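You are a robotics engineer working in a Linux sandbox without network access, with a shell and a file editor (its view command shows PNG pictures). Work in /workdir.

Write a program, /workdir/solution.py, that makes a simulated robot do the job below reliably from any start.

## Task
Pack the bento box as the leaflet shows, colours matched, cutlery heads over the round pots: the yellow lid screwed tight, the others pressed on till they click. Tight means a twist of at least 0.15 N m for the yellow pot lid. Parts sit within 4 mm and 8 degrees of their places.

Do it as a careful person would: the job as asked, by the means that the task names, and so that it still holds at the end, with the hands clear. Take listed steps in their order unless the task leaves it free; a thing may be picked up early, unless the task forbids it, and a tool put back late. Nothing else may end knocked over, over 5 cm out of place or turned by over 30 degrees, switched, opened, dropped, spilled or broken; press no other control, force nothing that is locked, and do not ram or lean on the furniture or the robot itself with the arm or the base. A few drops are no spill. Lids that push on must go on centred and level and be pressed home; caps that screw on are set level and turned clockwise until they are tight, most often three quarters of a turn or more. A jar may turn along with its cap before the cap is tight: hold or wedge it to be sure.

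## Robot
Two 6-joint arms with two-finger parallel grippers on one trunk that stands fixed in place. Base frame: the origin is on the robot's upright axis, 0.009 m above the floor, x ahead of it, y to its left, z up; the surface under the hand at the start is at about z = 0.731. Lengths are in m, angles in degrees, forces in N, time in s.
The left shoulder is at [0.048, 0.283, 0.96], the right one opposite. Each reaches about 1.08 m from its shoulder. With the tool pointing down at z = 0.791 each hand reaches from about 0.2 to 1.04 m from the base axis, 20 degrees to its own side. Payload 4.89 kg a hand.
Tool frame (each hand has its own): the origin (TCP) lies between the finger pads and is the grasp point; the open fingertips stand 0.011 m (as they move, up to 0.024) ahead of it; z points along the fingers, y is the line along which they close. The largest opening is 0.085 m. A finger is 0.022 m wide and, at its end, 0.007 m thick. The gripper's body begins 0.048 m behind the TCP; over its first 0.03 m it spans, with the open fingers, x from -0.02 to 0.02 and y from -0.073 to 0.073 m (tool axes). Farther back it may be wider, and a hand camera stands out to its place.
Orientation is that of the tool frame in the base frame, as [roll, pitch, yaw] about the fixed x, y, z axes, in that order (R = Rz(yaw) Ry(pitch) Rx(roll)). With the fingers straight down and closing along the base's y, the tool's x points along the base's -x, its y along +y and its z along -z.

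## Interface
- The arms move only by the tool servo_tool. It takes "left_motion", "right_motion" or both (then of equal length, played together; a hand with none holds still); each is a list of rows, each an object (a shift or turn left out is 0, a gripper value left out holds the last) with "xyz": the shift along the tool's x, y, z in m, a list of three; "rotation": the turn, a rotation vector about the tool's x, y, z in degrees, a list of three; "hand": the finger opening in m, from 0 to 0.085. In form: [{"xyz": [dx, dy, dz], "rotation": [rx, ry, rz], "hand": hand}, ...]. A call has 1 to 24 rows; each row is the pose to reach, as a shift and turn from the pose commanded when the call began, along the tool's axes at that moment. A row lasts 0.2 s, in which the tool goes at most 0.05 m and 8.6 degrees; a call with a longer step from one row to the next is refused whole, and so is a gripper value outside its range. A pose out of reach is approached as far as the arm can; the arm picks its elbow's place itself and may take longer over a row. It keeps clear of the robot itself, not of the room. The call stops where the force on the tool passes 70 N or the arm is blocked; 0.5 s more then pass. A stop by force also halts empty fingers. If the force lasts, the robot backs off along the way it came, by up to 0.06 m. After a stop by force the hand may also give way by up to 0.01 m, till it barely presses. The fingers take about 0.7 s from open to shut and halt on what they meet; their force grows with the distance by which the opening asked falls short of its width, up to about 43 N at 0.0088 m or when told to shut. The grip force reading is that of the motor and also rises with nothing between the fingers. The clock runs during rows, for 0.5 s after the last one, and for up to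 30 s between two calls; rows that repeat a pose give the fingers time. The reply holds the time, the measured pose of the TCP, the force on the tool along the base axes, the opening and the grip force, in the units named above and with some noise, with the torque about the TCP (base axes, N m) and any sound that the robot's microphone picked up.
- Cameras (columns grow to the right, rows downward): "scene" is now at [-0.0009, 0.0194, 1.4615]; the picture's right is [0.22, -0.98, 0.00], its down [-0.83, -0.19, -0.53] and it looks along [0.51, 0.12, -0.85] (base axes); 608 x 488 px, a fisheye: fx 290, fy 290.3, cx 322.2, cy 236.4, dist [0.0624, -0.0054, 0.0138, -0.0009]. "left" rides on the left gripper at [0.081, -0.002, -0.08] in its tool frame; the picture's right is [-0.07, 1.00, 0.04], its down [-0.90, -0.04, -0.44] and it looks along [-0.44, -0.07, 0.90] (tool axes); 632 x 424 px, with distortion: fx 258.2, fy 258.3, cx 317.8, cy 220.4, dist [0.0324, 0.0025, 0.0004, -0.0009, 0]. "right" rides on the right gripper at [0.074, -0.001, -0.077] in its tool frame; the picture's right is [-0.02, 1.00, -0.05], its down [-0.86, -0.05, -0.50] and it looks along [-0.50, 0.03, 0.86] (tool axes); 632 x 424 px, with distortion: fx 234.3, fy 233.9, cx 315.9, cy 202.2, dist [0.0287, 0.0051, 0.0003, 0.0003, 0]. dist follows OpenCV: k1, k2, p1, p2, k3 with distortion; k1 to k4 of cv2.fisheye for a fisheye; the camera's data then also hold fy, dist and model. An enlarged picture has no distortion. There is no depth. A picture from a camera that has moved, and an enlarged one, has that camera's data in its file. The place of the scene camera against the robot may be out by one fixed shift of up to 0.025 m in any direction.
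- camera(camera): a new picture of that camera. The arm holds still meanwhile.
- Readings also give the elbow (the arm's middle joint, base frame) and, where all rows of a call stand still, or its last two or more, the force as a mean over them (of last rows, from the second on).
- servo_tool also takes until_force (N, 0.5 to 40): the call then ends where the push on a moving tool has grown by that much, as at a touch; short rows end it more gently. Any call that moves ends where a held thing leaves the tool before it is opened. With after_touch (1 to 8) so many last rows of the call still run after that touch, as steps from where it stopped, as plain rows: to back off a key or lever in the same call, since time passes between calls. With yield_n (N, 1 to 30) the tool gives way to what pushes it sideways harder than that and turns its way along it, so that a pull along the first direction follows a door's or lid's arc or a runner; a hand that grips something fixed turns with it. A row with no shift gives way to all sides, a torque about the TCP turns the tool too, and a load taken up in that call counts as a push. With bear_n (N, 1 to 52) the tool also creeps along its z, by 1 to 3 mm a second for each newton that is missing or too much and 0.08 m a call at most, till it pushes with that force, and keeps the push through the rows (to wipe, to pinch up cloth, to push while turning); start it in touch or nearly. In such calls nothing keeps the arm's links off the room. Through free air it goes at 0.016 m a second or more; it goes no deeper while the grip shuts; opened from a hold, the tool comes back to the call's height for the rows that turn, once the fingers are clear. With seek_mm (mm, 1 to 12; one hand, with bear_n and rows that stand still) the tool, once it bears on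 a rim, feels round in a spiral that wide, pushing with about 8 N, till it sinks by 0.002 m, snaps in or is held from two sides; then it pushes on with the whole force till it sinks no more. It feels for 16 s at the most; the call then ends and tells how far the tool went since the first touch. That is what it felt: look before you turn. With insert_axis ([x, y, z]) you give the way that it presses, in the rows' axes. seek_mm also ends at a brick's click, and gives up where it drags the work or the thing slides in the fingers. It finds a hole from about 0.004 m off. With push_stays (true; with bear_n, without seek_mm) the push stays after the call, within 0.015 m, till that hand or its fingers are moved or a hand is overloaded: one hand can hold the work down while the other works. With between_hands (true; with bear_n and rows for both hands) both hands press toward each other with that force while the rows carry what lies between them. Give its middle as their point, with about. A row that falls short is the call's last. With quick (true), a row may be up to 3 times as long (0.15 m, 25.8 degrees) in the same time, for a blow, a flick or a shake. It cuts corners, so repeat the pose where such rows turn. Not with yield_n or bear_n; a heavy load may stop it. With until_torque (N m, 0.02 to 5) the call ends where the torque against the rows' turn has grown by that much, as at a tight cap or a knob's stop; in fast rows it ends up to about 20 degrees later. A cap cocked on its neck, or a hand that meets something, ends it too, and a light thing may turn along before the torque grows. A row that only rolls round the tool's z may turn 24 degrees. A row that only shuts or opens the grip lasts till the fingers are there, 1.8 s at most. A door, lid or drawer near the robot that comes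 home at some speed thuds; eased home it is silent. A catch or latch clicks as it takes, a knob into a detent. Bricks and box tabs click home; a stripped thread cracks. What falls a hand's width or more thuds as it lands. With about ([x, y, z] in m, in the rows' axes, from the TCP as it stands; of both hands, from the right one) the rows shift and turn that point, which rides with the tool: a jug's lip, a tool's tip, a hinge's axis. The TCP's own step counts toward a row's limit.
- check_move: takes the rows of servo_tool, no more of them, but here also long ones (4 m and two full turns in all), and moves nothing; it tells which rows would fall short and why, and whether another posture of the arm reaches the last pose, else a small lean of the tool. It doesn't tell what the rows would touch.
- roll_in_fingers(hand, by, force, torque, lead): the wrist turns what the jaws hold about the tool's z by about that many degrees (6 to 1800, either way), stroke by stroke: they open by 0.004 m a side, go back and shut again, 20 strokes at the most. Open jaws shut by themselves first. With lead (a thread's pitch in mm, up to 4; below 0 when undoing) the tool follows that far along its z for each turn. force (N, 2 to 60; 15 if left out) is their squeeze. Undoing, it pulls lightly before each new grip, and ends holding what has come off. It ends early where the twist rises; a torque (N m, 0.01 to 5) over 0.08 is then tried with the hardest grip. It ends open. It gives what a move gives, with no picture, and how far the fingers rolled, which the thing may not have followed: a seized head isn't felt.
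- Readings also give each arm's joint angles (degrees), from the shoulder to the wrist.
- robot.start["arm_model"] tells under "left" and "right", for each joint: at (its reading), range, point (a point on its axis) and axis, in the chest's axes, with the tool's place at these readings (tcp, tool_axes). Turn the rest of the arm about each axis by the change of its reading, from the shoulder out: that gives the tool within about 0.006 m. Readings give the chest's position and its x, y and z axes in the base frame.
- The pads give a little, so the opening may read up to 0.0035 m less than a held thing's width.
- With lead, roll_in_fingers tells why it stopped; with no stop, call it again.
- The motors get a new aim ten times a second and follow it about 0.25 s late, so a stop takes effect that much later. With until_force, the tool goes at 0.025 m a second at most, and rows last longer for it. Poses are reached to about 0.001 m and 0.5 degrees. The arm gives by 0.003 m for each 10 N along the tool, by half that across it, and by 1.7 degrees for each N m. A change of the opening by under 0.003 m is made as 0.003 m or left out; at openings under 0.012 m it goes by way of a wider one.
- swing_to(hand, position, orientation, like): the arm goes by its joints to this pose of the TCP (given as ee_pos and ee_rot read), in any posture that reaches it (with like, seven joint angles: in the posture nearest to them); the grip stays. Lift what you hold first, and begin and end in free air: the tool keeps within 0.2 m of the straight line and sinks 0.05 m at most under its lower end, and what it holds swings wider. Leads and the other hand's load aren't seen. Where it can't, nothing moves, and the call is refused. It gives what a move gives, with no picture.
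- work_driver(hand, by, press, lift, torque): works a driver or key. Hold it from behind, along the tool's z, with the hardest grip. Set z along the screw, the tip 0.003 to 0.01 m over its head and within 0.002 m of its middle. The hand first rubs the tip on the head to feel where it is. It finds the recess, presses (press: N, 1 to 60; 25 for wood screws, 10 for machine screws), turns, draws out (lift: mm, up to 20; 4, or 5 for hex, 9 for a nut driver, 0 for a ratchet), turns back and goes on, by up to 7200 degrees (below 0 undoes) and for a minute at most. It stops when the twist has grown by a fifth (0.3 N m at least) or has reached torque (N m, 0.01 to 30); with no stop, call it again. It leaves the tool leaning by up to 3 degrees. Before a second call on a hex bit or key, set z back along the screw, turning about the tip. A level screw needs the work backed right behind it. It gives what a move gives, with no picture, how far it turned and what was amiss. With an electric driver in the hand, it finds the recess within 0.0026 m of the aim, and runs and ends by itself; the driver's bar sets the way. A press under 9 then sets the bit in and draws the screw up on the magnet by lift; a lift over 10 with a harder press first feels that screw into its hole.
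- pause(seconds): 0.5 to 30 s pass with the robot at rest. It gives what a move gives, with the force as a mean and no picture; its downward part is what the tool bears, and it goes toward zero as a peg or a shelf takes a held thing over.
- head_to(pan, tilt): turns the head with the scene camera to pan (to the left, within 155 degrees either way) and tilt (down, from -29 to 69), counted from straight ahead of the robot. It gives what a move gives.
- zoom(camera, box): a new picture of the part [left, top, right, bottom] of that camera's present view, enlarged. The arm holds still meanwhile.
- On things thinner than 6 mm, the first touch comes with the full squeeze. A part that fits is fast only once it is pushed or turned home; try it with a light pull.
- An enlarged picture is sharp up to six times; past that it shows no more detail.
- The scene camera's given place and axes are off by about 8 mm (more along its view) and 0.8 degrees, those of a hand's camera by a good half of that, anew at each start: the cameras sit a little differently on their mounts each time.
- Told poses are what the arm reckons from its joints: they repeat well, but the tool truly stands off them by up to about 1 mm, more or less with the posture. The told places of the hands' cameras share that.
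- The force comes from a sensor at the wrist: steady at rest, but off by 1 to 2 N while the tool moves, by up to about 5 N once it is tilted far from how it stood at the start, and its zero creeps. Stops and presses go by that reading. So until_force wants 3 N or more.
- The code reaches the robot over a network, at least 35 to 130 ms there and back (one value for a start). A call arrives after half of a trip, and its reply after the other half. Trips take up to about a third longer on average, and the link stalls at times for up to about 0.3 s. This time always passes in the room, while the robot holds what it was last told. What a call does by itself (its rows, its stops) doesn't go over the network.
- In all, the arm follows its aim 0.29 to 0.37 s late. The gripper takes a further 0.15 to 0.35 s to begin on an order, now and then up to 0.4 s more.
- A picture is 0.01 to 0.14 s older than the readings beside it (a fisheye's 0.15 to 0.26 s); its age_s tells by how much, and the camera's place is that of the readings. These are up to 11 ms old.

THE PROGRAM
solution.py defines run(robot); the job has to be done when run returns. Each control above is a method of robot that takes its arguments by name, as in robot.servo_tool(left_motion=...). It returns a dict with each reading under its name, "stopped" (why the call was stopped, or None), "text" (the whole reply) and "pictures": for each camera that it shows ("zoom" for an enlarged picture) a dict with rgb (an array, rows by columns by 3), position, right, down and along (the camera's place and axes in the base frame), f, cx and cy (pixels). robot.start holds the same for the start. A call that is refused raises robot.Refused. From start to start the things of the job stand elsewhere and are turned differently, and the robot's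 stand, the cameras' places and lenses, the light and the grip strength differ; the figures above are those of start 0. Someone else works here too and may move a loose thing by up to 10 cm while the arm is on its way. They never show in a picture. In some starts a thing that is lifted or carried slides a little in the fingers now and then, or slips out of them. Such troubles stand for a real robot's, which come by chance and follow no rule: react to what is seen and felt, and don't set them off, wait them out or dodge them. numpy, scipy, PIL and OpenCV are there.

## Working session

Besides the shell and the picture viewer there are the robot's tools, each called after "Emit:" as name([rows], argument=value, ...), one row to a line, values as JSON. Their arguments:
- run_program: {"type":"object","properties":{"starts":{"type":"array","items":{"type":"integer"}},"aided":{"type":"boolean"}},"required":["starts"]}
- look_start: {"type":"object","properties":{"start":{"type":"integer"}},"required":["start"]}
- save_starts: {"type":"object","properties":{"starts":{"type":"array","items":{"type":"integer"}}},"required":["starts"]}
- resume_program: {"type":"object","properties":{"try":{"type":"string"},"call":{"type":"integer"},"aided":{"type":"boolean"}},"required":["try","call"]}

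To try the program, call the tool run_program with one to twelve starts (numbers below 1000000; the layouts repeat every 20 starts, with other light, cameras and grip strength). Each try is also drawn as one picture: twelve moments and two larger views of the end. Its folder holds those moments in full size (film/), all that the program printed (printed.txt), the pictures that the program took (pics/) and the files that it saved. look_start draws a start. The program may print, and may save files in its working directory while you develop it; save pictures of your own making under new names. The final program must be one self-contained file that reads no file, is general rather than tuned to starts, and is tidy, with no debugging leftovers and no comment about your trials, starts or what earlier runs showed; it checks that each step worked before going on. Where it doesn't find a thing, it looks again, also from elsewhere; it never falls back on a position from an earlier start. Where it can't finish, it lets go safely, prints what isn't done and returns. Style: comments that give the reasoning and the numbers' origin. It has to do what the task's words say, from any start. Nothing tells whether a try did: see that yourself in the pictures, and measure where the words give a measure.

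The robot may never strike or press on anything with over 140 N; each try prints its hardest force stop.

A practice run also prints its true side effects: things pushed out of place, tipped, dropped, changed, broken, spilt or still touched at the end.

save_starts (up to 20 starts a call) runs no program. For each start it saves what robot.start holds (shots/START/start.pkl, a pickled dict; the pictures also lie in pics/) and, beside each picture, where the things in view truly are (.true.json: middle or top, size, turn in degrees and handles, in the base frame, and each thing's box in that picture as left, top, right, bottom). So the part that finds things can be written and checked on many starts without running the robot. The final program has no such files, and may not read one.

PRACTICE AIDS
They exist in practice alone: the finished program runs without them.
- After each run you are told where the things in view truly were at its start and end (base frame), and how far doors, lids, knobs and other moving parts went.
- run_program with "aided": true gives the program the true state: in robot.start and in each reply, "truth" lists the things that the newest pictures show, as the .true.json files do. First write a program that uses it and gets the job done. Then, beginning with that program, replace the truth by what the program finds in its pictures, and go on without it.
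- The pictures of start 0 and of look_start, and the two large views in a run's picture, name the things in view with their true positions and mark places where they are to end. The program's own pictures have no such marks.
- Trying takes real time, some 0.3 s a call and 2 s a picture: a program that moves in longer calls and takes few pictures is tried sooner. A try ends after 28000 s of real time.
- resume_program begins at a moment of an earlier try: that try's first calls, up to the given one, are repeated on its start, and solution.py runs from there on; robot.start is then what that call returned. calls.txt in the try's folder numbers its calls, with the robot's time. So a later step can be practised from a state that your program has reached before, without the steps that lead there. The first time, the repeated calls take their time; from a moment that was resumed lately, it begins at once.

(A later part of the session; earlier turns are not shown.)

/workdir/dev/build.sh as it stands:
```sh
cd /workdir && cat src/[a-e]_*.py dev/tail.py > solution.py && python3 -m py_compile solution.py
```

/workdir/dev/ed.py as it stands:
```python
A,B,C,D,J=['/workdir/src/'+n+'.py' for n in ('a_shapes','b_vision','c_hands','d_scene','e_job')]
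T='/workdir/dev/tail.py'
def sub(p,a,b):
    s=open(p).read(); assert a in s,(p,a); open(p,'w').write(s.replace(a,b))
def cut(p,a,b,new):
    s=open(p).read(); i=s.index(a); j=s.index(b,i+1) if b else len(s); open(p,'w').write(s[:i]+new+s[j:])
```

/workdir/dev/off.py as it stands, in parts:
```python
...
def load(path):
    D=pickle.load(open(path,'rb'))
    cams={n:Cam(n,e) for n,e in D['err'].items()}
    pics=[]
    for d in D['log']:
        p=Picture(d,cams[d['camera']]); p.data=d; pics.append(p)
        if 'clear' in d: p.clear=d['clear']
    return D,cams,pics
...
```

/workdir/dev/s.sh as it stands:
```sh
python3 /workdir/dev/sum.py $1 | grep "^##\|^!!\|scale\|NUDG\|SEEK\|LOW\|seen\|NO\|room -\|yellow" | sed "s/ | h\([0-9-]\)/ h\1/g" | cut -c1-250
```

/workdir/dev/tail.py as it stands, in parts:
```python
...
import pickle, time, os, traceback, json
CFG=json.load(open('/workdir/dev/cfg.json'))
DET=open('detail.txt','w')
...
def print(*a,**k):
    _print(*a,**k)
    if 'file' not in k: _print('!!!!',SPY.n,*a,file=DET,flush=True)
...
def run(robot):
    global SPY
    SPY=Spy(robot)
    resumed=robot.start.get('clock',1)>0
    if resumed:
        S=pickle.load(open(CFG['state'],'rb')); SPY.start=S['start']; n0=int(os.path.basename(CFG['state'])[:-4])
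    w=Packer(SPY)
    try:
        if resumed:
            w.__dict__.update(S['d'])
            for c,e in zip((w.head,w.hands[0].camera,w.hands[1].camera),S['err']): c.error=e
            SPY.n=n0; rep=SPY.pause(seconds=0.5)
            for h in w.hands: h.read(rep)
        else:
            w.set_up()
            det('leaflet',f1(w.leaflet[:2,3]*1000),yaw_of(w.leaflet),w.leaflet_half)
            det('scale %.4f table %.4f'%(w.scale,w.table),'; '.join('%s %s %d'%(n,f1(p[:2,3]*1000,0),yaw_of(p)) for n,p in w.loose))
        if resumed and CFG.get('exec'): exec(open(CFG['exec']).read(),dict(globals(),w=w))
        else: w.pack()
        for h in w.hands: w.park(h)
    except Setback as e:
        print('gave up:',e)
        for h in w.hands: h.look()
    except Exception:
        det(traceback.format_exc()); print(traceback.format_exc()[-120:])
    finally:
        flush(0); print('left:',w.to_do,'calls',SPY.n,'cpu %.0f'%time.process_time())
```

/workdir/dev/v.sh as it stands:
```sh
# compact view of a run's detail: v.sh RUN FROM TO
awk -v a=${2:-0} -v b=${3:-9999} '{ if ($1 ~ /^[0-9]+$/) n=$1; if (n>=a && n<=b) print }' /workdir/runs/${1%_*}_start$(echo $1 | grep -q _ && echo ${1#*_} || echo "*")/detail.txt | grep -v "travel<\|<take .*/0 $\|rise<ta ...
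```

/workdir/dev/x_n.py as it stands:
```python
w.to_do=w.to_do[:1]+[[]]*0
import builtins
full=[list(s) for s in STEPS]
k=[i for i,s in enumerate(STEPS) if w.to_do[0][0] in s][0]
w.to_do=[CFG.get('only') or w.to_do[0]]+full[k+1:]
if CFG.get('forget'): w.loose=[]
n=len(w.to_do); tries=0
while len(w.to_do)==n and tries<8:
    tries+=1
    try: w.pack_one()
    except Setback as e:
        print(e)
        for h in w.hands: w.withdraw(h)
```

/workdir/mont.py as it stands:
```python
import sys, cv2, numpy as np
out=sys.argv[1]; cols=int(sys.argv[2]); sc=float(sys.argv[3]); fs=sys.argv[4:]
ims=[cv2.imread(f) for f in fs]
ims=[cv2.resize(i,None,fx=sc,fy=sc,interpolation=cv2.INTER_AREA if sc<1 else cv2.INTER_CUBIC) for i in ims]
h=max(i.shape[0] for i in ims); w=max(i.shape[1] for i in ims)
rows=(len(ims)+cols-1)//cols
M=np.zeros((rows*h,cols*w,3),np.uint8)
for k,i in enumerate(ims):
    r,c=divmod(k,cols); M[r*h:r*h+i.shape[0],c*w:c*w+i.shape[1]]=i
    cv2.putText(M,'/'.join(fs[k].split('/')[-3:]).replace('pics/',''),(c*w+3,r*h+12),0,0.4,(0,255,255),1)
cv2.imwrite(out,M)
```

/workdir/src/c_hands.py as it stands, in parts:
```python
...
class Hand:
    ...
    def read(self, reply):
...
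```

```bash
cd /workdir; grep "==== state" runs/032_start68/detail.txt | tail -4; W=165 sh dev/v.sh 032_68 384 412 | grep -v "fit held\|withdraw" | head -32; python3 - <<'E'
import pickle
for n in (387,389,392,398,408,410):
    try: D=pickle.load(open(f'/workdir/runs/032_start68/dbg/{n:03d}.pkl','rb'))
    except: continue
    print(n,[(t['centre'],t['yaw']) for t in D['truth'] if t['name']=='mince tub'])
E
```

```text
==== state 315 left [['lettuce tub', 'mince tub', 'salsa pot', 'dressing pot']] cpu 134
==== state 356 left [['lettuce tub', 'mince tub', 'dressing pot']] cpu 135
==== state 383 left [['mince tub', 'dressing pot']] cpu 137
==== state 411 left [['dressing pot']] cpu 138
 386 search mince tub [1.00 1.00 1.00 0.31 0.27 0.27] [555.8 -296.0 729.2] 81.3
 388 search dressing pot [0.36 0.16 0.11] [561.8 -292.4 729.2] -0.0
 388 search mince tub [1.00 1.00 1.00 0.36 0.35 0.26] [555.9 -296.2 728.9] 81.3
== approach mince tub [555.9 -296.2 729.4] 81.3 merit 8.2 room 78.5
 391 fit take mince tub 0.98 d [0.1 -0.1 -0.4] [0.0 0.0 -0.0] at [556.0 -296.1 729.0] 81.3
393 r fingers<grips<take 2 p [555.8 -295.8 785.4] [180.0 0.1 -98.8] F [-0.6 0.1 0.2] T [-0.01 -0.12 0.00] w 51.3/20 
394 r move<rise<lift 5 p [555.9 -296.0 805.5] [180.0 0.1 -98.8] F [-0.2 0.0 -1.6] T [0.00 -0.02 0.00] w 51.3/19 
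395 r move<lift 7 p [555.5 -295.8 872.7] [180.0 0.1 -98.8] F [-0.1 0.1 -1.4] T [-0.02 -0.02 0.00] w 51.3/19 
 398 fit find_box box 0.85 d [0.2 0.1 -0.2] [0.0 0.0 0.1] at [705.2 -1.9 729.2] -84.9
== held mince tub seen [0.0 -0.0 0.2] tilt 0.1 true [-0.5 0.0 -0.4] 0
400 r move<set_in 4 p [653.1 56.9 873.5] [-179.9 0.2 95.2] F [-0.3 0.1 -1.1] T [-0.02 -0.05 0.00] w 51.3/20 
401 r feel<lower<set_in 19 p [653.6 56.9 799.4] [-179.9 0.2 95.2] F [-0.9 0.4 -0.8] T [-0.05 -0.12 0.01] w 51.3/20 
402 r feel<lower<set_in 10 p [653.7 57.1 789.3] [-179.8 0.1 95.2] F [-0.7 0.4 0.7] T [0.01 -0.04 0.04] w 51.3/20 stopped in row 9 (
== lower mince tub True off [0.3 0.0 0.6] [0.2 -0.1 -0.1]
 403 fit box_is_there box 0.98 d [0.1 -0.5 -0.2] [0.0 0.0 0.0] at [704.7 -2.0 729.1] -84.9
404 r fingers<let_go 2 p [653.7 57.2 789.3] [-179.8 0.1 95.2] F [-0.6 0.7 0.3] T [-0.08 -0.07 0.03] w 54.9/0 
 409 fit find_box box 0.92 d [-0.3 0.1 -0.2] [0.0 0.0 -0.0] at [705.3 -1.6 729.2] -84.9
410 r move<inspect 3 p [658.2 2.9 880.0] [180.0 0.0 95.2] F [0.0 0.3 0.2] T [-0.03 0.03 0.02] w 85.2/0 
 411 fit inspect mince tub 1.00 d [0.6 0.2 0.0] [0.0 0.0 0.1] at [654.0 56.7 733.7] -84.8
==== state 411 left [['dressing pot']] cpu 138
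398 [([0.702, 0.032, 0.838], -85.0)]
```

Emit:
resume_program(try="041_start31", call=276, aided=true)

```text
start 31: the program ran to its end; ended at 648 s after 56 calls; force stops 0; side effects: none; picture: runs/046_start31/film.png
truly, at the start (base frame, m): bento box middle [0.571, 0.138, 0.783], turned 8.0 degrees; ice pack middle [0.347, 0.139, 0.768], turned -155.0 degrees; divider middle [0.573, -0.13, 0.774], turned 88.0 degrees; divider middle [0.613, -0.12, 0.774], turned 87.0 degrees; lettuce tub middle [0.511, -0.238, 0.765], turned 147.0 degrees; mince tub middle [0.382, -0.059, 0.765], turned 88.0 degrees; salsa pot middle [0.389, -0.35, 0.765], turned -16.0 degrees; dressing pot middle [0.661, -0.042, 0.765], turned -9.0 degrees; travel fork middle [0.278, 0.462, 0.749], turned -93.0 degrees; travel spoon middle [0.326, 0.314, 0.749], turned 99.0 degrees; cutlery rest middle [0.412, 0.426, 0.752], turned -88.0 degrees; green tub lid middle [0.359, -0.184, 0.75], turned 109.0 degrees; brown tub lid middle [0.492, -0.106, 0.75], turned 75.0 degrees; red pot lid middle [0.692, -0.205, 0.75], turned 78.0 degrees; yellow pot lid middle [0.464, -0.385, 0.75], turned -92.0 degrees; bento lid middle [0.589, 0.409, 0.764], turned -90.0 degrees
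truly, at the end (base frame, m): bento box middle [0.553, 0.072, 0.783], turned 7.0 degrees; ice pack middle [0.553, 0.071, 0.772], turned -173.0 degrees; divider middle [0.491, 0.064, 0.772], turned 6.0 degrees; divider middle [0.616, 0.079, 0.772], turned 7.0 degrees; lettuce tub middle [0.484, 0.111, 0.769], turned -173.0 degrees; mince tub middle [0.495, 0.019, 0.769], turned 7.0 degrees; salsa pot middle [0.611, 0.127, 0.769], turned -165.0 degrees; dressing pot middle [0.622, 0.035, 0.769], turned -33.0 degrees; travel fork middle [0.278, 0.462, 0.749], turned -93.0 degrees; travel spoon middle [0.326, 0.314, 0.749], turned 99.0 degrees; cutlery rest middle [0.412, 0.426, 0.752], turned -88.0 degrees; green tub lid middle [0.359, -0.184, 0.75], turned 109.0 degrees; brown tub lid middle [0.486, -0.13, 0.75], turned 69.0 degrees; red pot lid middle [0.692, -0.205, 0.75], turned 78.0 degrees; yellow pot lid middle [0.464, -0.385, 0.75], turned -92.0 degrees; bento lid middle [0.589, 0.409, 0.764], turned -90.0 degrees
left: [['green lid', 'brown lid', 'red lid', 'yellow lid'], ['cutlery rest'], ['spoon', 'fork'], ['box lid']] calls 332 cpu 27
```

```bash
cd /workdir; W=175 sh dev/v.sh 046_31 0 440 | grep -v "fit held\|withdraw\|search.* \[0\.[0-4]" | head -30
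```

```text
 286 askew salsa pot 1.00 [507.8 -81.0 751.7] tilt 23
 288 askew salsa pot 0.85 [507.4 -80.7 752.4] tilt 23
 288 askew salsa pot 0.85 [507.4 -80.7 752.4] tilt 23
 288 askew salsa pot 0.85 [507.4 -80.7 752.4] tilt 23
 290 askew salsa pot 0.94 [507.3 -80.7 751.8] tilt 23
== approach salsa pot [507.3 -80.7 751.8] -2.0 merit 6.2 room 3.0
 293 fit take salsa pot 0.94 d [-0.4 -0.6 0.0] [0.0 0.0 0.0] at [506.9 -81.2 752.1] -2.0
 290 fit take salsa pot 0.87 d [0.2 -0.1 0.4] [0.0 0.0 0.0] at [507.1 -81.2 752.4] -2.0
295 r fingers<grips<take 2 p [513.9 -63.9 797.9] [172.7 -21.5 -92.2] F [-0.3 0.8 0.6] T [-0.07 -0.06 0.10] w 48.8/18 
296 r move<rise<lift 5 p [513.4 -63.0 817.3] [172.7 -21.5 -92.2] F [0.6 0.5 -0.4] T [-0.04 0.06 0.02] w 48.8/17 
297 r move<lift 7 p [513.3 -63.3 887.0] [172.7 -21.5 -92.2] F [0.5 0.1 -0.7] T [-0.01 0.04 0.00] w 48.8/17 
== free [400.0 -80.0 744.2] 85
298 r fingers<grips<set_aside 2 p [513.3 -63.3 887.0] [172.7 -21.5 -92.2] F [0.3 0.4 -0.8] T [-0.06 0.03 0.02] w 48.8/17 
300 r move<put_down<set_aside 2 p [399.7 -80.8 882.1] [179.8 0.0 -94.6] F [0.2 -0.3 0.0] T [0.04 0.03 0.04] w 48.4/17 
301 r feel<lower<put_down 20 p [400.7 -81.3 803.2] [179.8 0.0 -94.6] F [-0.6 0.5 0.3] T [-0.08 -0.08 0.03] w 48.4/17 
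302 r feel<set_down<lower 10 p [400.3 -81.2 793.4] [179.8 0.0 -94.6] F [0.1 0.5 0.4] T [-0.07 -0.02 0.04] w 48.4/17 stopped in row 9 (
== lower salsa pot True off [0.6 -0.3 0.2] [-0.1 0.1 -0.3]
303 r fingers<let_go<set_aside 2 p [400.3 -81.2 793.4] [179.8 0.0 -95.1] F [-0.3 0.3 0.0] T [-0.06 -0.05 0.04] w 52.4/0 
==== state 305 left [['salsa pot']] cpu 27
 307 search salsa pot [0.90 0.90 0.90 0.13 0.11 0.10] [400.4 -80.4 744.0] -0.0
 309 search salsa pot [0.90 0.90 0.90 0.14 0.10 0.10] [400.3 -80.4 743.9] -0.0
== approach salsa pot [400.3 -80.4 744.2] -0.0 merit 8.6 room 22.6
 312 fit take salsa pot 0.94 d [-0.1 -0.0 0.0] [0.0 0.0 0.0] at [400.2 -80.4 744.2] -0.0
 309 fit take salsa pot 0.96 d [0.2 0.0 -0.6] [0.0 0.0 0.0] at [400.5 -80.4 743.6] -0.0
314 r fingers<grips<take 2 p [400.6 -79.9 801.5] [179.7 0.0 179.9] F [-0.1 0.3 0.3] T [-0.04 -0.04 0.02] w 48.8/18 
315 r move<rise<lift 5 p [400.2 -80.2 820.6] [179.7 0.0 179.9] F [-0.3 0.3 -0.9] T [-0.08 -0.04 0.00] w 48.8/17 
316 r move<lift 7 p [400.0 -80.3 889.2] [179.7 0.0 179.9] F [0.1 0.0 -1.1] T [0.01 0.02 0.00] w 48.8/18 
 318 fit find_box box 0.93 d [-0.3 -0.2 0.4] [0.0 0.0 0.1] at [552.6 72.7 744.5] 7.0
== held salsa pot seen [-0.3 0.3 -0.0] tilt 0.4 true [-0.4 0.1 -0.6] 0
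320 r move<set_in 5 p [610.0 126.6 889.3] [179.9 -0.2 97.3] F [-0.2 0.0 -0.3] T [-0.03 -0.01 0.01] w 48.8/18 
```

```bash
cd /workdir; python3 - <<'E'
exec(open('/workdir/dev/ed.py').read())
sub(T,"CFG=json.load(open('/workdir/dev/cfg.json'))","CFG={}")
sub(T,"        S=pickle.load(open(CFG['state']","        CFG.update(json.load(open('/workdir/dev/cfg.json'))); S=pickle.load(open(CFG['state']")
E
sh dev/build.sh; ls runs/038_start17; cat dev/check.py | head -40; echo '{"state":"/workdir/runs/041_start34/state/375.pkl","exec":"/workdir/dev/x_n.py","only":["brown lid"]}' > dev/cfg.json; df -h /workdir | tail -1
```

```text
calls.txt
dbg
detail.txt
film
film.png
pics
printed.txt
solution.py
state
# true end state of aided runs, in the box's frame (nominal mm off the place)
import sys,glob,pickle,re,numpy as np
PL={'ice pack':(0,0),'lettuce tub':(-59,43),'mince tub':(-59,-43),'salsa pot':(59,43),'dressing pot':(59,-43),'green tub lid':(-59,43),'brown tub lid':(-59,-43),'red pot lid':(59,43),'yellow pot lid':(59,-43),'cutlery rest':(0,0),'travel fork':(0,14),'travel spoon':(0,-14),'bento lid':(0,0),'divider':(58.7,0)}
rows={}
for d in sorted(glob.glob('/workdir/runs/%s_start*'%sys.argv[1])):
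    fs=sorted(glob.glob(d+'/dbg/*.pkl'))
    st=sorted(glob.glob(d+'/state/*.pkl'),key=lambda f:int(f.split('/')[-1][:-4]))
    if not st: continue
    S=pickle.load(open(st[-1],'rb'))['d']; s=S['scale']
    T=None
    for f in fs[::-1][:12]:
        t=pickle.load(open(f,'rb')).get('truth')
        if t and len(t)>=15: T=t; break
    if not T: print(d,'no truth'); continue
    by={t['name']:t for t in T}; b=by['bento box']
    yaw=np.arctan2(-S['box'][0,1],S['box'][1,1]); R=np.array([[np.cos(yaw),np.sin(yaw),0],[-np.sin(yaw),np.cos(yaw),0],[0,0,1]])
    out=[]
    for t in T:
        if t['name'] in PL:
            p=R@(np.array(t['centre'])-b['centre'])*1000; q=np.array(PL[t['name']])*s
            if t['name']=='divider': q=q*np.sign(p[0])
            rows.setdefault(t['name'],[]).append((d[14:],*(p[:2]-q),p[2]/s,t['tilt']))
for n,r in rows.items():
    a=np.array([x[1:] for x in r],float); m=np.median(a,0)
    print('%-15s n %d median %s'%(n,len(r),m.round(1)),'mad',np.median(abs(a-m),0).round(1))
    for x,v in zip(r,a):
        if np.hypot(*v[:2])<60 and (np.hypot(*v[:2])>2.8 or abs(v[2]-m[2])>1.3 or v[3]>1): print('      ',x[0],v.round(1))
/dev/vda        252G   15G   67G  19% /
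```

Emit:
resume_program(try="041_start34", call=375, aided=true)

```text
start 34: the program ran to its end; ended at 739 s after 40 calls; force stops 0; side effects: none; picture: runs/047_start34/film.png
truly, at the start (base frame, m): bento box middle [0.587, 0.004, 0.766], turned -8.0 degrees; ice pack middle [0.397, -0.012, 0.752], turned -176.0 degrees; divider middle [0.528, 0.179, 0.757], turned -169.0 degrees; divider middle [0.507, 0.226, 0.752], turned -169.0 degrees; lettuce tub middle [0.644, -0.168, 0.75], turned 60.0 degrees; mince tub middle [0.383, -0.204, 0.75], turned -103.0 degrees; salsa pot middle [0.606, -0.263, 0.75], turned -141.0 degrees; dressing pot middle [0.754, -0.341, 0.75], turned 151.0 degrees; travel fork middle [0.369, 0.325, 0.736], turned 91.0 degrees; travel spoon middle [0.402, 0.131, 0.736], turned 40.0 degrees; cutlery rest middle [0.445, 0.334, 0.738], turned -95.0 degrees; green tub lid middle [0.428, -0.483, 0.737], turned 113.0 degrees; brown tub lid middle [0.516, -0.302, 0.737], turned 40.0 degrees; red pot lid middle [0.367, -0.345, 0.737], turned 16.0 degrees; yellow pot lid middle [0.59, -0.351, 0.737], turned 15.0 degrees; bento lid middle [0.638, 0.416, 0.749], turned -78.0 degrees
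truly, at the end (base frame, m): bento box middle [0.589, 0.004, 0.766], turned -8.0 degrees; ice pack middle [0.589, 0.005, 0.756], turned -8.0 degrees; divider middle [0.535, 0.011, 0.756], turned 173.0 degrees; divider middle [0.645, -0.004, 0.756], turned 172.0 degrees; lettuce tub middle [0.539, 0.052, 0.753], turned -8.0 degrees; salsa pot middle [0.651, 0.037, 0.753], turned -59.0 degrees; dressing pot middle [0.64, -0.044, 0.753], turned -128.0 degrees; travel fork middle [0.369, 0.325, 0.736], turned 91.0 degrees; travel spoon middle [0.402, 0.131, 0.736], turned 40.0 degrees; cutlery rest middle [0.445, 0.334, 0.738], turned -95.0 degrees; green tub lid middle [0.539, 0.052, 0.769], turned 173.0 degrees; brown tub lid middle [0.528, -0.029, 0.769], turned -7.0 degrees; red pot lid middle [0.651, 0.037, 0.769], turned 98.0 degrees; yellow pot lid middle [0.64, -0.044, 0.769], turned 14.0 degrees; bento lid middle [0.638, 0.416, 0.749], turned -78.0 degrees; divider rack middle [0.525, 0.196, 0.74], turned 11.0 degrees
left: [['cutlery rest'], ['spoon', 'fork'], ['box lid']] calls 415 cpu 16
```

```bash
cd /workdir; W=175 sh dev/v.sh 047_34 396 440 | grep -v "fit held\|search.* \[0\.[0-4]" | head -20
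```

```text
== held brown lid seen [0.1 0.3 0.2] tilt 0.2 true [-0.2 0.1 -0.2] 0
397 r move<set_in 4 p [528.6 -25.2 835.7] [-176.6 0.0 172.7] F [0.5 -0.2 -0.3] T [0.03 0.07 -0.01] w 52.4/38 
398 r feel<lower<set_in 9 p [529.1 -25.8 802.0] [-176.7 0.0 172.7] F [0.1 0.4 -0.5] T [-0.06 0.02 -0.01] w 52.4/37 
399 r feel<set_down<lower 12 p [528.9 -25.5 791.9] [-176.7 0.0 172.7] F [-0.1 0.1 0.9] T [0.02 0.01 -0.02] w 52.4/38 stopped in row 11 
== lower brown lid True off [-0.2 -0.2 -1.3] [-0.2 0.0 -0.1]
400 r fingers<let_go 2 p [528.8 -25.5 791.9] [-176.5 0.2 172.7] F [0.6 0.6 1.4] T [0.07 0.04 -0.05] w 55.9/0 
401 r move<withdraw<let_go 5 p [529.5 -24.7 806.5] [-176.3 0.2 172.7] F [0.4 0.2 -0.4] T [-0.03 0.05 -0.02] w 55.9/0 
402 r move<rise<withdraw<let_go 4 p [528.9 -24.8 843.6] [-176.4 0.2 172.7] F [0.3 0.4 -0.5] T [-0.06 0.04 -0.02] w 55.9/0 
403 r move<lean_on<press_home 2 p [529.1 -26.6 843.9] [-180.0 0.1 172.7] F [-0.3 0.2 -0.4] T [-0.01 -0.04 -0.02] w 55.9/0 
404 r fingers<lean_on<press_home 2 p [529.0 -26.7 843.9] [-180.0 0.1 172.7] F [-0.1 0.2 0.0] T [-0.01 -0.02 -0.01] w 0.0/31 
405 r feel<lean_on<press_home 8 p [528.4 -26.6 806.6] [-180.0 0.1 172.7] F [-0.3 0.1 -0.1] T [0.00 -0.03 0.00] w 0.0/31 
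406 r feel<lean_on<press_home 9 p [528.7 -26.7 799.6] [-180.0 0.1 172.7] F [0.2 0.2 0.9] T [-0.01 0.02 -0.01] w 0.0/27 stopped in row 8 (
== lean brown lid 1.0
407 r bear<press_home 8 {'bear_n': 15} p [528.8 -26.3 798.0] [-180.0 0.1 172.7] F [-3.3 -1.6 15.2] T [-0.10 0.08 -0.02] w 0.0/28 heard: snap
408 r relax<lift_off<press_home 3 p [528.6 -26.6 798.3] [179.9 0.2 172.7] F [1.4 0.4 4.1] T [-0.04 -0.02 0.01] w 0.0/28 
409 r move<rise<lift_off<press_home 3 p [527.6 -26.7 811.2] [-180.0 0.1 172.7] F [0.8 0.5 -0.4] T [-0.07 0.11 -0.01] w 0.0/30 
 412 fit find_box box 0.95 d [0.7 -1.9 0.2] [0.0 0.0 -0.1] at [590.1 4.1 731.7] -7.8
413 r move<inspect 3 p [580.2 -34.9 873.2] [179.9 0.0 172.7] F [0.2 1.2 -0.4] T [-0.17 0.05 0.00] w 85.1/0 
 414 fit inspect brown lid 0.82 d [-0.6 0.0 0.0] [0.0 0.0 0.9] at [528.3 -28.4 763.9] -6.6
==== state 414 left [['cutlery rest']] cpu 16
```

Emit:
run_program(starts=[130,131,134,135,136,139,141,146])

```text
start 130: the program ran to its end; ended at 1107 s after 584 calls; force stops 0; side effects: none; picture: runs/048_start130/film.png
truly, at the start (base frame, m): bento box middle [0.481, 0.038, 0.787], turned -84.0 degrees; ice pack middle [0.326, 0.045, 0.772], turned -4.0 degrees; divider middle [0.509, -0.191, 0.777], turned 118.0 degrees; divider middle [0.543, -0.173, 0.777], turned 118.0 degrees; lettuce tub middle [0.637, -0.342, 0.769], turned -44.0 degrees; mince tub middle [0.264, -0.214, 0.769], turned -111.0 degrees; salsa pot middle [0.509, -0.462, 0.769], turned -159.0 degrees; dressing pot middle [0.324, -0.104, 0.769], turned -84.0 degrees; travel fork middle [0.361, 0.534, 0.753], turned 11.0 degrees; travel spoon middle [0.273, 0.128, 0.753], turned -99.0 degrees; cutlery rest middle [0.419, 0.305, 0.756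], turned -58.0 degrees; green tub lid middle [0.537, -0.366, 0.754], turned -100.0 degrees; brown tub lid middle [0.383, -0.479, 0.754], turned -12.0 degrees; red pot lid middle [0.399, -0.304, 0.754], turned -135.0 degrees; yellow pot lid middle [0.354, -0.181, 0.754], turned -108.0 degrees; bento lid middle [0.614, 0.366, 0.768], turned 56.0 degrees
truly, at the end (base frame, m): bento box middle [0.484, 0.041, 0.787], turned -84.0 degrees; divider middle [0.49, -0.021, 0.776], turned 97.0 degrees; divider middle [0.477, 0.103, 0.776], turned 96.0 degrees; lettuce tub middle [0.522, 0.109, 0.773], turned -84.0 degrees; travel fork middle [0.499, 0.044, 0.813], turned -84.0 degrees; cutlery rest middle [0.484, 0.041, 0.807], turned -84.0 degrees; green tub lid middle [0.522, 0.109, 0.791], turned 96.0 degrees; red pot lid middle [0.537, -0.016, 0.791], turned -129.0 degrees; yellow pot lid middle [0.446, -0.026, 0.791], turned 18.0 degrees; bento lid middle [0.484, 0.041, 0.836], turned -83.0 degrees; divider rack middle [0.526, -0.182, 0.758], turned -62.0 degrees
the mince tub is no longer where it was seen; trying again
the right hand does not reach that far; trying again
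the right hand does not reach that far; trying again
the right hand does not reach that far; trying again
the right hand does not reach that far; trying again
the right hand does not reach that far; trying again
left: [] calls 584 cpu 98

start 131: the program ran to its end; ended at 1036 s after 565 calls; force stops 0; side effects: none; picture: runs/048_start131/film.png
truly, at the start (base frame, m): bento box middle [0.571, 0.138, 0.783], turned 8.0 degrees; ice pack middle [0.347, 0.139, 0.768], turned -155.0 degrees; divider middle [0.573, -0.13, 0.774], turned 88.0 degrees; divider middle [0.613, -0.12, 0.774], turned 87.0 degrees; lettuce tub middle [0.511, -0.238, 0.765], turned 147.0 degrees; mince tub middle [0.382, -0.059, 0.765], turned 88.0 degrees; salsa pot middle [0.389, -0.35, 0.765], turned -16.0 degrees; dressing pot middle [0.661, -0.042, 0.765], turned -9.0 degrees; travel fork middle [0.278, 0.462, 0.749], turned -93.0 degrees; travel spoon middle [0.326, 0.314, 0.749], turned 99.0 degrees; cutlery rest middle [0.412, 0.426, 0.752], turned -88.0 degrees; green tub lid middle [0.359, -0.184, 0.75], turned 109.0 degrees; brown tub lid middle [0.492, -0.106, 0.75], turned 75.0 degrees; red pot lid middle [0.692, -0.205, 0.75], turned 78.0 degrees; yellow pot lid middle [0.464, -0.385, 0.75], turned -92.0 degrees; bento lid middle [0.589, 0.409, 0.764], turned -90.0 degrees
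truly, at the end (base frame, m): bento box middle [0.573, 0.141, 0.783], turned 8.0 degrees; divider middle [0.511, 0.133, 0.772], turned 8.0 degrees; divider middle [0.636, 0.15, 0.772], turned 7.0 degrees; dressing pot middle [0.643, 0.104, 0.769], turned -100.0 degrees; bento lid middle [0.573, 0.141, 0.833], turned -172.0 degrees; divider rack middle [0.594, -0.119, 0.754], turned -92.0 degrees
the red lid is no longer where it was seen; trying again
left: [] calls 565 cpu 86

start 134: the program ran to its end; ended at 914 s after 525 calls; force stops 0; side effects: none; picture: runs/048_start134/film.png
truly, at the start (base frame, m): bento box middle [0.587, 0.004, 0.766], turned -8.0 degrees; ice pack middle [0.397, -0.012, 0.752], turned -176.0 degrees; divider middle [0.529, 0.179, 0.757], turned -169.0 degrees; divider middle [0.507, 0.226, 0.752], turned -169.0 degrees; lettuce tub middle [0.644, -0.168, 0.75], turned 60.0 degrees; mince tub middle [0.382, -0.204, 0.75], turned -103.0 degrees; salsa pot middle [0.606, -0.264, 0.75], turned -141.0 degrees; dressing pot middle [0.754, -0.341, 0.75], turned 151.0 degrees; travel fork middle [0.369, 0.324, 0.736], turned 91.0 degrees; travel spoon middle [0.402, 0.131, 0.736], turned 40.0 degrees; cutlery rest middle [0.446, 0.334, 0.738], turned -95.0 degrees; green tub lid middle [0.427, -0.483, 0.737], turned 113.0 degrees; brown tub lid middle [0.516, -0.302, 0.737], turned 40.0 degrees; red pot lid middle [0.367, -0.345, 0.737], turned 16.0 degrees; yellow pot lid middle [0.589, -0.352, 0.737], turned 15.0 degrees; bento lid middle [0.638, 0.416, 0.749], turned -78.0 degrees
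truly, at the end (base frame, m): bento box middle [0.589, 0.005, 0.766], turned -8.0 degrees; ice pack middle [0.59, 0.004, 0.756], turned -7.0 degrees; divider middle [0.535, 0.012, 0.756], turned 172.0 degrees; divider middle [0.645, -0.003, 0.756], turned 173.0 degrees; lettuce tub middle [0.539, 0.053, 0.753], turned -8.0 degrees; travel fork middle [0.591, 0.018, 0.789], turned -8.0 degrees; travel spoon middle [0.588, -0.008, 0.789], turned -7.0 degrees; cutlery rest middle [0.589, 0.005, 0.784], turned -7.0 degrees; bento lid middle [0.589, 0.005, 0.81], turned -8.0 degrees; divider rack middle [0.525, 0.196, 0.74], turned 11.0 degrees
left: [] calls 525 cpu 55

start 135: the program ran to its end; ended at 1092 s after 592 calls; force stops 0; side effects: none; picture: runs/048_start135/film.png
truly, at the start (base frame, m): bento box middle [0.645, 0.052, 0.772], turned 83.0 degrees; ice pack middle [0.413, 0.005, 0.757], turned 128.0 degrees; divider middle [0.398, -0.168, 0.762], turned -86.0 degrees; divider middle [0.361, -0.171, 0.762], turned -86.0 degrees; lettuce tub middle [0.558, -0.218, 0.754], turned 81.0 degrees; mince tub middle [0.513, -0.323, 0.754], turned 19.0 degrees; salsa pot middle [0.634, -0.113, 0.754], turned -5.0 degrees; dressing pot middle [0.521, -0.113, 0.754], turned -144.0 degrees; travel fork middle [0.396, 0.225, 0.739], turned -86.0 degrees; travel spoon middle [0.492, 0.502, 0.739], turned 10.0 degrees; cutlery rest middle [0.504, 0.336, 0.741], turned -102.0 degrees; green tub lid middle [0.684, -0.399, 0.74], turned 75.0 degrees; brown tub lid middle [0.322, -0.37, 0.74], turned -54.0 degrees; red pot lid middle [0.711, -0.241, 0.74], turned -42.0 degrees; yellow pot lid middle [0.501, -0.422, 0.74], turned -98.0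 degrees; bento lid middle [0.681, 0.332, 0.753], turned -100.0 degrees
truly, at the end (base frame, m): bento box middle [0.65, 0.052, 0.772], turned 84.0 degrees; ice pack middle [0.649, 0.052, 0.761], turned 83.0 degrees; lettuce tub middle [0.599, -0.004, 0.758], turned 84.0 degrees; salsa pot middle [0.613, 0.118, 0.758], turned -71.0 degrees; dressing pot middle [0.703, 0.109, 0.758], turned -156.0 degrees; travel spoon middle [0.665, 0.05, 0.797], turned 84.0 degrees; cutlery rest middle [0.65, 0.052, 0.791], turned 84.0 degrees; red pot lid middle [0.613, 0.118, 0.776], turned -49.0 degrees; bento lid middle [0.65, 0.052, 0.82], turned -97.0 degrees; divider rack middle [0.38, -0.17, 0.743], turned 94.0 degrees
left: [] calls 592 cpu 84

start 136: the program ran to its end; ended at 962 s after 534 calls; force stops 0; side effects: none; picture: runs/048_start136/film.png
truly, at the start (base frame, m): bento box middle [0.516, 0.04, 0.768], turned 79.0 degrees; ice pack middle [0.667, -0.011, 0.754], turned -172.0 degrees; divider middle [0.641, -0.17, 0.759], turned 97.0 degrees; divider middle [0.678, -0.165, 0.759], turned 97.0 degrees; lettuce tub middle [0.388, -0.131, 0.751], turned -82.0 degrees; mince tub middle [0.846, -0.26, 0.751], turned -160.0 degrees; salsa pot middle [0.556, -0.26, 0.751], turned -98.0 degrees; dressing pot middle [0.454, -0.427, 0.751], turned 109.0 degrees; travel fork middle [0.389, 0.484, 0.736], turned -70.0 degrees; travel spoon middle [0.396, 0.198, 0.736], turned -84.0 degrees; cutlery rest middle [0.486, 0.314, 0.738], turned -95.0 degrees; green tub lid middle [0.484, -0.185, 0.737], turned -103.0 degrees; brown tub lid middle [0.674, -0.33, 0.737], turned -47.0 degrees; red pot lid middle [0.507, -0.354, 0.737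], turned -93.0 degrees; yellow pot lid middle [0.58, -0.177, 0.737], turned -151.0 degrees; bento lid middle [0.663, 0.387, 0.75], turned -94.0 degrees
truly, at the end (base frame, m): bento box middle [0.517, 0.04, 0.768], turned 80.0 degrees; ice pack middle [0.518, 0.04, 0.758], turned -100.0 degrees; divider middle [0.528, 0.1, 0.758], turned -100.0 degrees; divider middle [0.506, -0.017, 0.758], turned -101.0 degrees; mince tub middle [0.549, -0.027, 0.755], turned -101.0 degrees; cutlery rest middle [0.517, 0.04, 0.787], turned 79.0 degrees; bento lid middle [0.517, 0.04, 0.815], turned -100.0 degrees
left: [] calls 534 cpu 48

start 139: the program ran to its end; ended at 1049 s after 556 calls; force stops 0; side effects: none; picture: runs/048_start139/film.png
truly, at the start (base frame, m): bento box middle [0.533, -0.032, 0.774], turned -116.0 degrees; ice pack middle [0.37, -0.04, 0.76], turned 7.0 degrees; divider middle [0.601, -0.225, 0.765], turned 105.0 degrees; divider middle [0.641, -0.227, 0.765], turned 105.0 degrees; lettuce tub middle [0.671, -0.098, 0.757], turned -119.0 degrees; mince tub middle [0.385, -0.485, 0.757], turned 168.0 degrees; salsa pot middle [0.43, -0.588, 0.757], turned 99.0 degrees; dressing pot middle [0.833, -0.334, 0.757], turned -147.0 degrees; travel fork middle [0.351, 0.167, 0.742], turned -57.0 degrees; travel spoon middle [0.328, 0.404, 0.742], turned 95.0 degrees; cutlery rest middle [0.408, 0.276, 0.745], turned -85.0 degrees; green tub lid middle [0.444, -0.356, 0.743], turned -140.0 degrees; brown tub lid middle [0.389, -0.222, 0.743], turned 94.0 degrees; red pot lid middle [0.67, -0.334, 0.743], turned -152.0 degrees; yellow pot lid middle [0.665, -0.444, 0.743], turned -54.0 degrees; bento lid middle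 [0.62, 0.33, 0.756], turned 111.0 degrees
truly, at the end (base frame, m): bento box middle [0.537, -0.031, 0.774], turned -117.0 degrees; divider middle [0.564, 0.022, 0.764], turned -116.0 degrees; divider middle [0.511, -0.084, 0.764], turned -118.0 degrees; lettuce tub middle [0.602, 0.002, 0.761], turned -117.0 degrees; dressing pot middle [0.472, -0.065, 0.761], turned 103.0 degrees; bento lid middle [0.537, -0.031, 0.821], turned -117.0 degrees; divider rack middle [0.623, -0.232, 0.747], turned -75.0 degrees
the ice pack is no longer where it was seen; trying again
left: [] calls 556 cpu 86

start 141: the program ran to its end; ended at 1081 s after 600 calls; force stops 0; side effects: none; picture: runs/048_start141/film.png
truly, at the start (base frame, m): bento box middle [0.474, 0.026, 0.778], turned 180.0 degrees; ice pack middle [0.309, -0.051, 0.764], turned 1.0 degrees; divider middle [0.425, -0.519, 0.769], turned -48.0 degrees; divider middle [0.398, -0.544, 0.769], turned -48.0 degrees; lettuce tub middle [0.529, -0.24, 0.761], turned 106.0 degrees; mince tub middle [0.33, -0.218, 0.761], turned -40.0 degrees; salsa pot middle [0.618, -0.138, 0.761], turned -33.0 degrees; dressing pot middle [0.389, -0.396, 0.761], turned 44.0 degrees; travel fork middle [0.354, 0.366, 0.746], turned -102.0 degrees; travel spoon middle [0.342, 0.156, 0.746], turned 72.0 degrees; cutlery rest middle [0.481, 0.337, 0.749], turned -97.0 degrees; green tub lid middle [0.648, -0.463, 0.747], turned -33.0 degrees; brown tub lid middle [0.558, -0.367, 0.747], turned -79.0 degrees; red pot lid middle [0.456, -0.109, 0.747], turned 178.0 degrees; yellow pot lid middle [0.417, -0.309, 0.747], turned -177.0 degrees; bento lid middle [0.631, 0.279, 0.76], turned -100.0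 degrees
truly, at the end (base frame, m): bento box middle [0.476, 0.028, 0.778], turned 180.0 degrees; bento lid middle [0.476, 0.028, 0.825], turned 180.0 degrees; divider rack middle [0.411, -0.531, 0.751], turned 132.0 degrees
the spoon is not seen in its place; trying again
the box lid slipped in the fingers; trying again
left: [] calls 600 cpu 47

start 146: the program ran to its end; ended at 911 s after 525 calls; force stops 0; side effects: none; picture: runs/048_start146/film.png
truly, at the start (base frame, m): bento box middle [0.564, -0.009, 0.77], turned -90.0 degrees; ice pack middle [0.454, 0.148, 0.756], turned 88.0 degrees; divider middle [0.508, -0.247, 0.761], turned -155.0 degrees; divider middle [0.492, -0.213, 0.761], turned -155.0 degrees; lettuce tub middle [0.603, -0.234, 0.752], turned -93.0 degrees; mince tub middle [0.579, -0.315, 0.752], turned 175.0 degrees; salsa pot middle [0.707, -0.177, 0.752], turned 45.0 degrees; dressing pot middle [0.37, -0.462, 0.752], turned 55.0 degrees; travel fork middle [0.37, 0.03, 0.737], turned 94.0 degrees; travel spoon middle [0.449, 0.419, 0.737], turned 107.0 degrees; cutlery rest middle [0.677, 0.179, 0.74], turned 159.0 degrees; green tub lid middle [0.71, -0.287, 0.738], turned 26.0 degrees; brown tub lid middle [0.436, -0.337, 0.738], turned -151.0 degrees; red pot lid middle [0.649, -0.445, 0.738], turned 166.0 degrees; yellow pot lid middle [0.569, -0.567, 0.738], turned -114.0 degrees; bento lid middle [0.638, 0.421, 0.751], turned 122.0 degrees
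truly, at the end (base frame, m): bento box middle [0.567, -0.008, 0.77], turned -90.0 degrees; ice pack middle [0.568, -0.008, 0.76], turned 89.0 degrees; salsa pot middle [0.612, -0.07, 0.757], turned 45.0 degrees; cutlery rest middle [0.567, -0.008, 0.79], turned -91.0 degrees; bento lid middle [0.567, -0.008, 0.818], turned -90.0 degrees; divider rack middle [0.5, -0.23, 0.742], turned 25.0 degrees
left: [] calls 525 cpu 46
```

```bash
cd /workdir; sh dev/s.sh 048 | grep -v "yellow\|^scale" | cut -c1-200; grep -B3 "does not reach" runs/048_start130/detail.txt | grep -v "withdraw" | cut -c1-150 | head -8; grep "== free\|== approach mince" runs/048_start130/detail.txt
```

```text
## 048_start130
   56 ice pack room 4.5 | held 0.71/0.71 | [0.0 -0.1 -0.1] | LOW 72 fit box_is_there box 0.00 | held 0.71/0.72 | [0.1 0.4 -0.0] | insp 0.93 -1.0 0.7
   202 lettuce tub room 51.1 | held 0.52/0.98 seen [-0.5 0.3 -3.9] tilt 0.1 | [-0.1 -0.1 2.8] | insp 1.00 0.1 -0.2
   229 mince tub room 77.7 | LOW 232 fit take mince tub 0.13
!!!! 232 the mince tub is no longer where it was seen; trying again
!!!! 261 the right hand does not reach that far; trying again
!!!! 262 the right hand does not reach that far; trying again
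!!!! 263 the right hand does not reach that far; trying again
!!!! 264 the right hand does not reach that far; trying again
!!!! 265 the right hand does not reach that far; trying again
   275 mince tub room 42.5 | held 0.63/1.00 seen [0.1 0.1 -2.6] tilt 0.2 | [-0.4 0.4 1.9] | insp 0.92 0.1 0.7
!!!! 584 left: [] calls 584 cpu 98
## 048_start131
   87 divider room 16.9 | held 1.00/1.00 | [0.1 -0.3 -0.5] | LOW 103 fit box_is_there box 0.62 | insp 1.00 -1.1 -0.1
   115 divider room 30.7 | held 1.00/1.00 | [-0.6 0.4 -0.6] | LOW 131 fit box_is_there box 0.67 | insp 1.00 -0.9 0.5
   195 lettuce tub room 45.1 | held 1.00/1.00 | [-0.6 0.2 -0.2] | LOW 209 fit box_is_there box 0.69 | insp 0.98 0.2 -0.6
   247 red lid room 42.1 | LOW 250 fit take red lid 0.00
!!!! 250 the red lid is no longer where it was seen; trying again
!!!! 565 left: [] calls 565 cpu 86
## 048_start134
   245 red lid room 47.6 | held 1.00/1.00 | NUDGES 1 [0.3 0.7 -2.1] h1.3 | snap['15'] | insp 1.00 0.6 0.4
   465 fork room 59.9 | held 0.85/0.97 seen [-0.7 0.3 2.0] tilt 0.8 | NUDGES 1 [0.2 1.2 -1.0] | insp 0.85 0.3 -0.5
!!!! 525 left: [] calls 525 cpu 55
## 048_start135
   56 ice pack room 54.1 | held 0.77/0.80 seen [-0.0 0.6 2.3] tilt 0.2 | [-0.3 0.0 2.2] | LOW 72 fit box_is_there box 0.00 | held 0.80/0.80 | [0.3 -0.1 2.4] | LOW 87 fit find_box box 0.67 | LOW 91 fit
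   98 divider room 10.4 | held 1.00/1.00 | NUDGES 3 [0.0 0.6 -2.7] | insp 1.00 1.0 1.1
   162 dressing pot room 7.2 | held 0.80/0.86 | [-0.6 0.5 0.2] | LOW 176 fit box_is_there box 0.00 | held 0.83/0.83 | [-0.3 -0.0 0.4] | LOW 189 fit find_box box 0.68 | LOW 193 fit find_box box 0.68 | 
   225 salsa pot room 5.4 | held 0.78/0.78 | [-0.0 0.4 0.1] | LOW 239 fit box_is_there box 0.52 | insp 1.00 0.0 -0.4
   504 spoon room 88.5 | held 0.82/0.93 seen [-0.5 0.5 3.1] tilt 0.2 | [-0.5 -0.4 0.4] | insp 0.87 -0.2 -0.6
   560 box lid room 119.1 | LOW 569 fit find_box box 0.67 | LOW 573 fit find_box box 0.67 | held 0.70/0.70 | [-0.3 0.0 -1.3] h2.3 | snap['30'] | insp 0.95 0.1 -0.4
!!!! 592 left: [] calls 592 cpu 84
## 048_start136
!!!! 534 left: [] calls 534 cpu 48
## 048_start139
   56 ice pack room 9.1 | LOW 59 fit take ice pack 0.62
!!!! 59 the ice pack is no longer where it was seen; trying again
   179 mince tub room 67.2 | held 0.98/0.98 | [-0.3 0.2 -0.1] | LOW 193 fit box_is_there box 0.67 | insp 1.00 0.0 -0.1
   448 fork room 101.6 | held 0.71/0.83 seen [-0.5 -0.3 2.5] tilt 1.1 | [-0.0 0.5 2.7] | insp 0.94 -0.4 1.0
!!!! 556 left: [] calls 556 cpu 86
## 048_start141
   85 divider room 13.4 | held 0.70/1.00 seen [0.4 0.7 2.4] tilt 0.1 | [0.2 -0.1 -0.5] | insp 0.75 -0.5 0.2
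   113 divider room 28.6 | held 0.97/0.97 | [0.3 -0.1 -0.5] | LOW 129 fit box_is_there box 0.50 | insp 1.00 1.1 0.4
   312 green lid room 71.5 | held 0.93/0.95 | SEEK | NUDGES 4 [-0.6 0.2 -3.9] h1.3 | snap['30'] | insp 0.88 0.1 -0.2
   364 red lid room 8.3 | LOW 367 fit take red lid 0.50 | held 1.00/1.00 | [-0.4 -0.2 -1.5] h1.2 | snap['15'] | insp 1.00 -0.6 0.1
   490 spoon room -5.8 | held 0.92/0.95 | [-0.1 0.2 -0.3] | insp 0.62 -0.4 -0.2 | insp 0.80 0.0 0.2
!!!! 519 the spoon is not seen in its place; trying again
!!!! 568 the box lid slipped in the fingers; trying again
!!!! 600 left: [] calls 600 cpu 47
## 048_start146
   113 divider room 29.5 | held 1.00/1.00 | NUDGES 1 [0.3 -0.1 -0.5] | insp 1.00 0.3 -0.2
!!!! 525 left: [] calls 525 cpu 46
==== state 260 left [['mince tub']] cpu 68
261 r move<travel<flip<set_wrist 18  p [564.8 -267.1 914.1] [-179.0 0.3 -110.2] F [-0.1 0.0 -0.3] T [-0.01 0.00 -0.01] w 54.3/0 right hand out of reac
!!!! 261 the right hand does not reach that far; trying again
262 r move<travel<flip<set_wrist 16  p [564.9 -267.0 917.5] [-179.0 0.2 -110.2] F [0.7 -0.5 -0.3] T [0.07 0.12 0.00] w 54.3/0 right hand out of reach,
!!!! 262 the right hand does not reach that far; trying again
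263 r move<travel<flip<set_wrist 16  p [563.6 -267.0 921.6] [-178.6 0.5 -110.2] F [0.6 -0.1 0.0] T [0.02 0.09 0.00] w 54.3/0 right hand out of reach, 
!!!! 263 the right hand does not reach that far; trying again
264 r move<travel<flip<set_wrist 16  p [562.4 -267.2 928.1] [-177.8 0.8 -110.2] F [0.9 0.3 -0.1] T [-0.07 0.15 -0.02] w 54.3/0 right hand out of reach
== approach mince tub [263.8 -213.1 748.1] 69.1 merit 8.3 room 77.7
== approach mince tub [301.3 -297.8 748.1] 69.9 merit 5.3 room 77.7
== free [620.0 -260.0 748.1] 70
== approach mince tub [565.9 -265.3 748.1] 69.8 merit 8.3 room 42.5
```

```bash
cd /workdir; W=170 sh dev/v.sh 048_141 503 546 | grep -v "fit held\|withdraw\|search.* \[0\.[0-4]\|move<" | head -32; python3 mont.py /tmp/m2.png 3 0.62 runs/048_start130/dbg/072.jpg runs/048_start135/dbg/176.jpg runs/048_start135/dbg/189.jpg runs/048_start141/dbg/51[3-9].jpg 2>&1; ls runs/048_start141/dbg/51*.jpg
```

```text
== held spoon seen [-0.2 0.1 -0.2] tilt 0.2
505 l feel<lower<set_in 4 p [487.5 43.2 836.3] [-179.9 -0.3 0.4] F [-0.1 0.3 1.2] T [-0.06 -0.01 0.02] w 12.0/37 
506 l feel<set_down<lower 11 p [487.4 43.2 825.7] [-179.9 -0.2 0.4] F [-0.1 0.4 2.0] T [-0.06 0.01 0.02] w 12.0/37 stopped in row 9 (
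== lower spoon True off [-0.1 0.2 -0.3] [0.1 0.2 -0.2]
507 l fingers<let_go 2 p [487.4 43.2 825.8] [-179.9 -0.2 0.4] F [-0.3 0.2 1.5] T [-0.04 -0.02 0.02] w 14.7/0 
 512 fit find_box box 0.89 d [0.1 -0.0 -0.2] [0.0 0.0 -0.1] at [476.3 29.1 741.2] 179.9
 514 fit inspect spoon 0.62 d [-0.4 -0.2 0.0] [0.0 0.0 0.3] at [477.7 43.5 798.0] -179.7
 517 fit find_box box 0.99 d [-0.1 -0.2 -0.4] [0.0 0.0 0.0] at [476.4 29.3 741.1] 179.9
 519 fit inspect spoon 0.80 d [0.0 0.2 0.0] [0.0 0.0 0.4] at [477.3 43.3 798.0] -179.5
 519 fit rides_on_stop spoon 0.82 d [-1.1 0.1 1.6] [-0.0 -1.2 -0.1] at [478.4 43.3 799.6] -179.7
!!!! 519 the spoon is not seen in its place; trying again
 521 search spoon [0.89 0.87 0.62 0.39 0.21 0.14] [476.9 43.5 798.1] -179.6
 523 search spoon [0.95 0.92 0.61 0.31 0.21 0.06] [476.6 43.3 797.7] -179.6
== approach spoon [476.6 43.3 798.0] -179.6 merit 8.6 room 46.8
 526 fit take spoon 0.90 d [-0.0 0.0 0.0] [0.0 0.0 -0.0] at [476.7 43.3 798.0] -179.7
 523 fit take spoon 0.96 d [-0.0 -0.0 -0.4] [0.0 0.0 0.0] at [476.7 43.3 797.6] -179.6
528 l fingers<grips<take 2 p [499.4 43.8 825.1] [-179.9 -0.1 -179.5] F [0.2 0.8 1.2] T [-0.13 0.03 0.03] w 12.0/37 
 532 fit find_box box 0.96 d [0.3 0.1 -0.1] [0.0 0.0 0.1] at [476.1 29.2 741.3] 180.0
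 532 fit remeasure cutlery rest 0.81 d [-0.0 -0.2 0.0] [0.0 0.0 0.2] at [476.7 29.5 789.9] -179.7
== held spoon seen [-0.2 0.1 0.5] tilt 0.1
537 l feel<lower<set_in 4 p [499.6 43.1 836.5] [179.9 0.2 -179.5] F [-0.2 0.8 1.2] T [-0.14 -0.02 0.03] w 12.0/37 
538 l feel<set_down<lower 11 p [499.4 43.6 825.3] [179.9 0.1 -179.5] F [0.0 0.4 2.3] T [-0.06 0.07 0.01] w 12.0/37 stopped in row 10 
== lower spoon True off [0.1 -0.1 -0.2] [-0.1 -0.1 -0.1]
539 l fingers<let_go 2 p [499.3 43.6 825.3] [179.9 0.2 -180.0] F [0.0 -0.2 1.1] T [0.00 0.01 0.03] w 14.7/0 
 545 fit find_box box 0.89 d [-0.6 0.2 -0.2] [0.0 0.0 -0.1] at [476.7 29.0 741.2] 179.9
runs/048_start141/dbg/512.jpg
runs/048_start141/dbg/514.jpg
runs/048_start141/dbg/517.jpg
runs/048_start141/dbg/519.jpg
```

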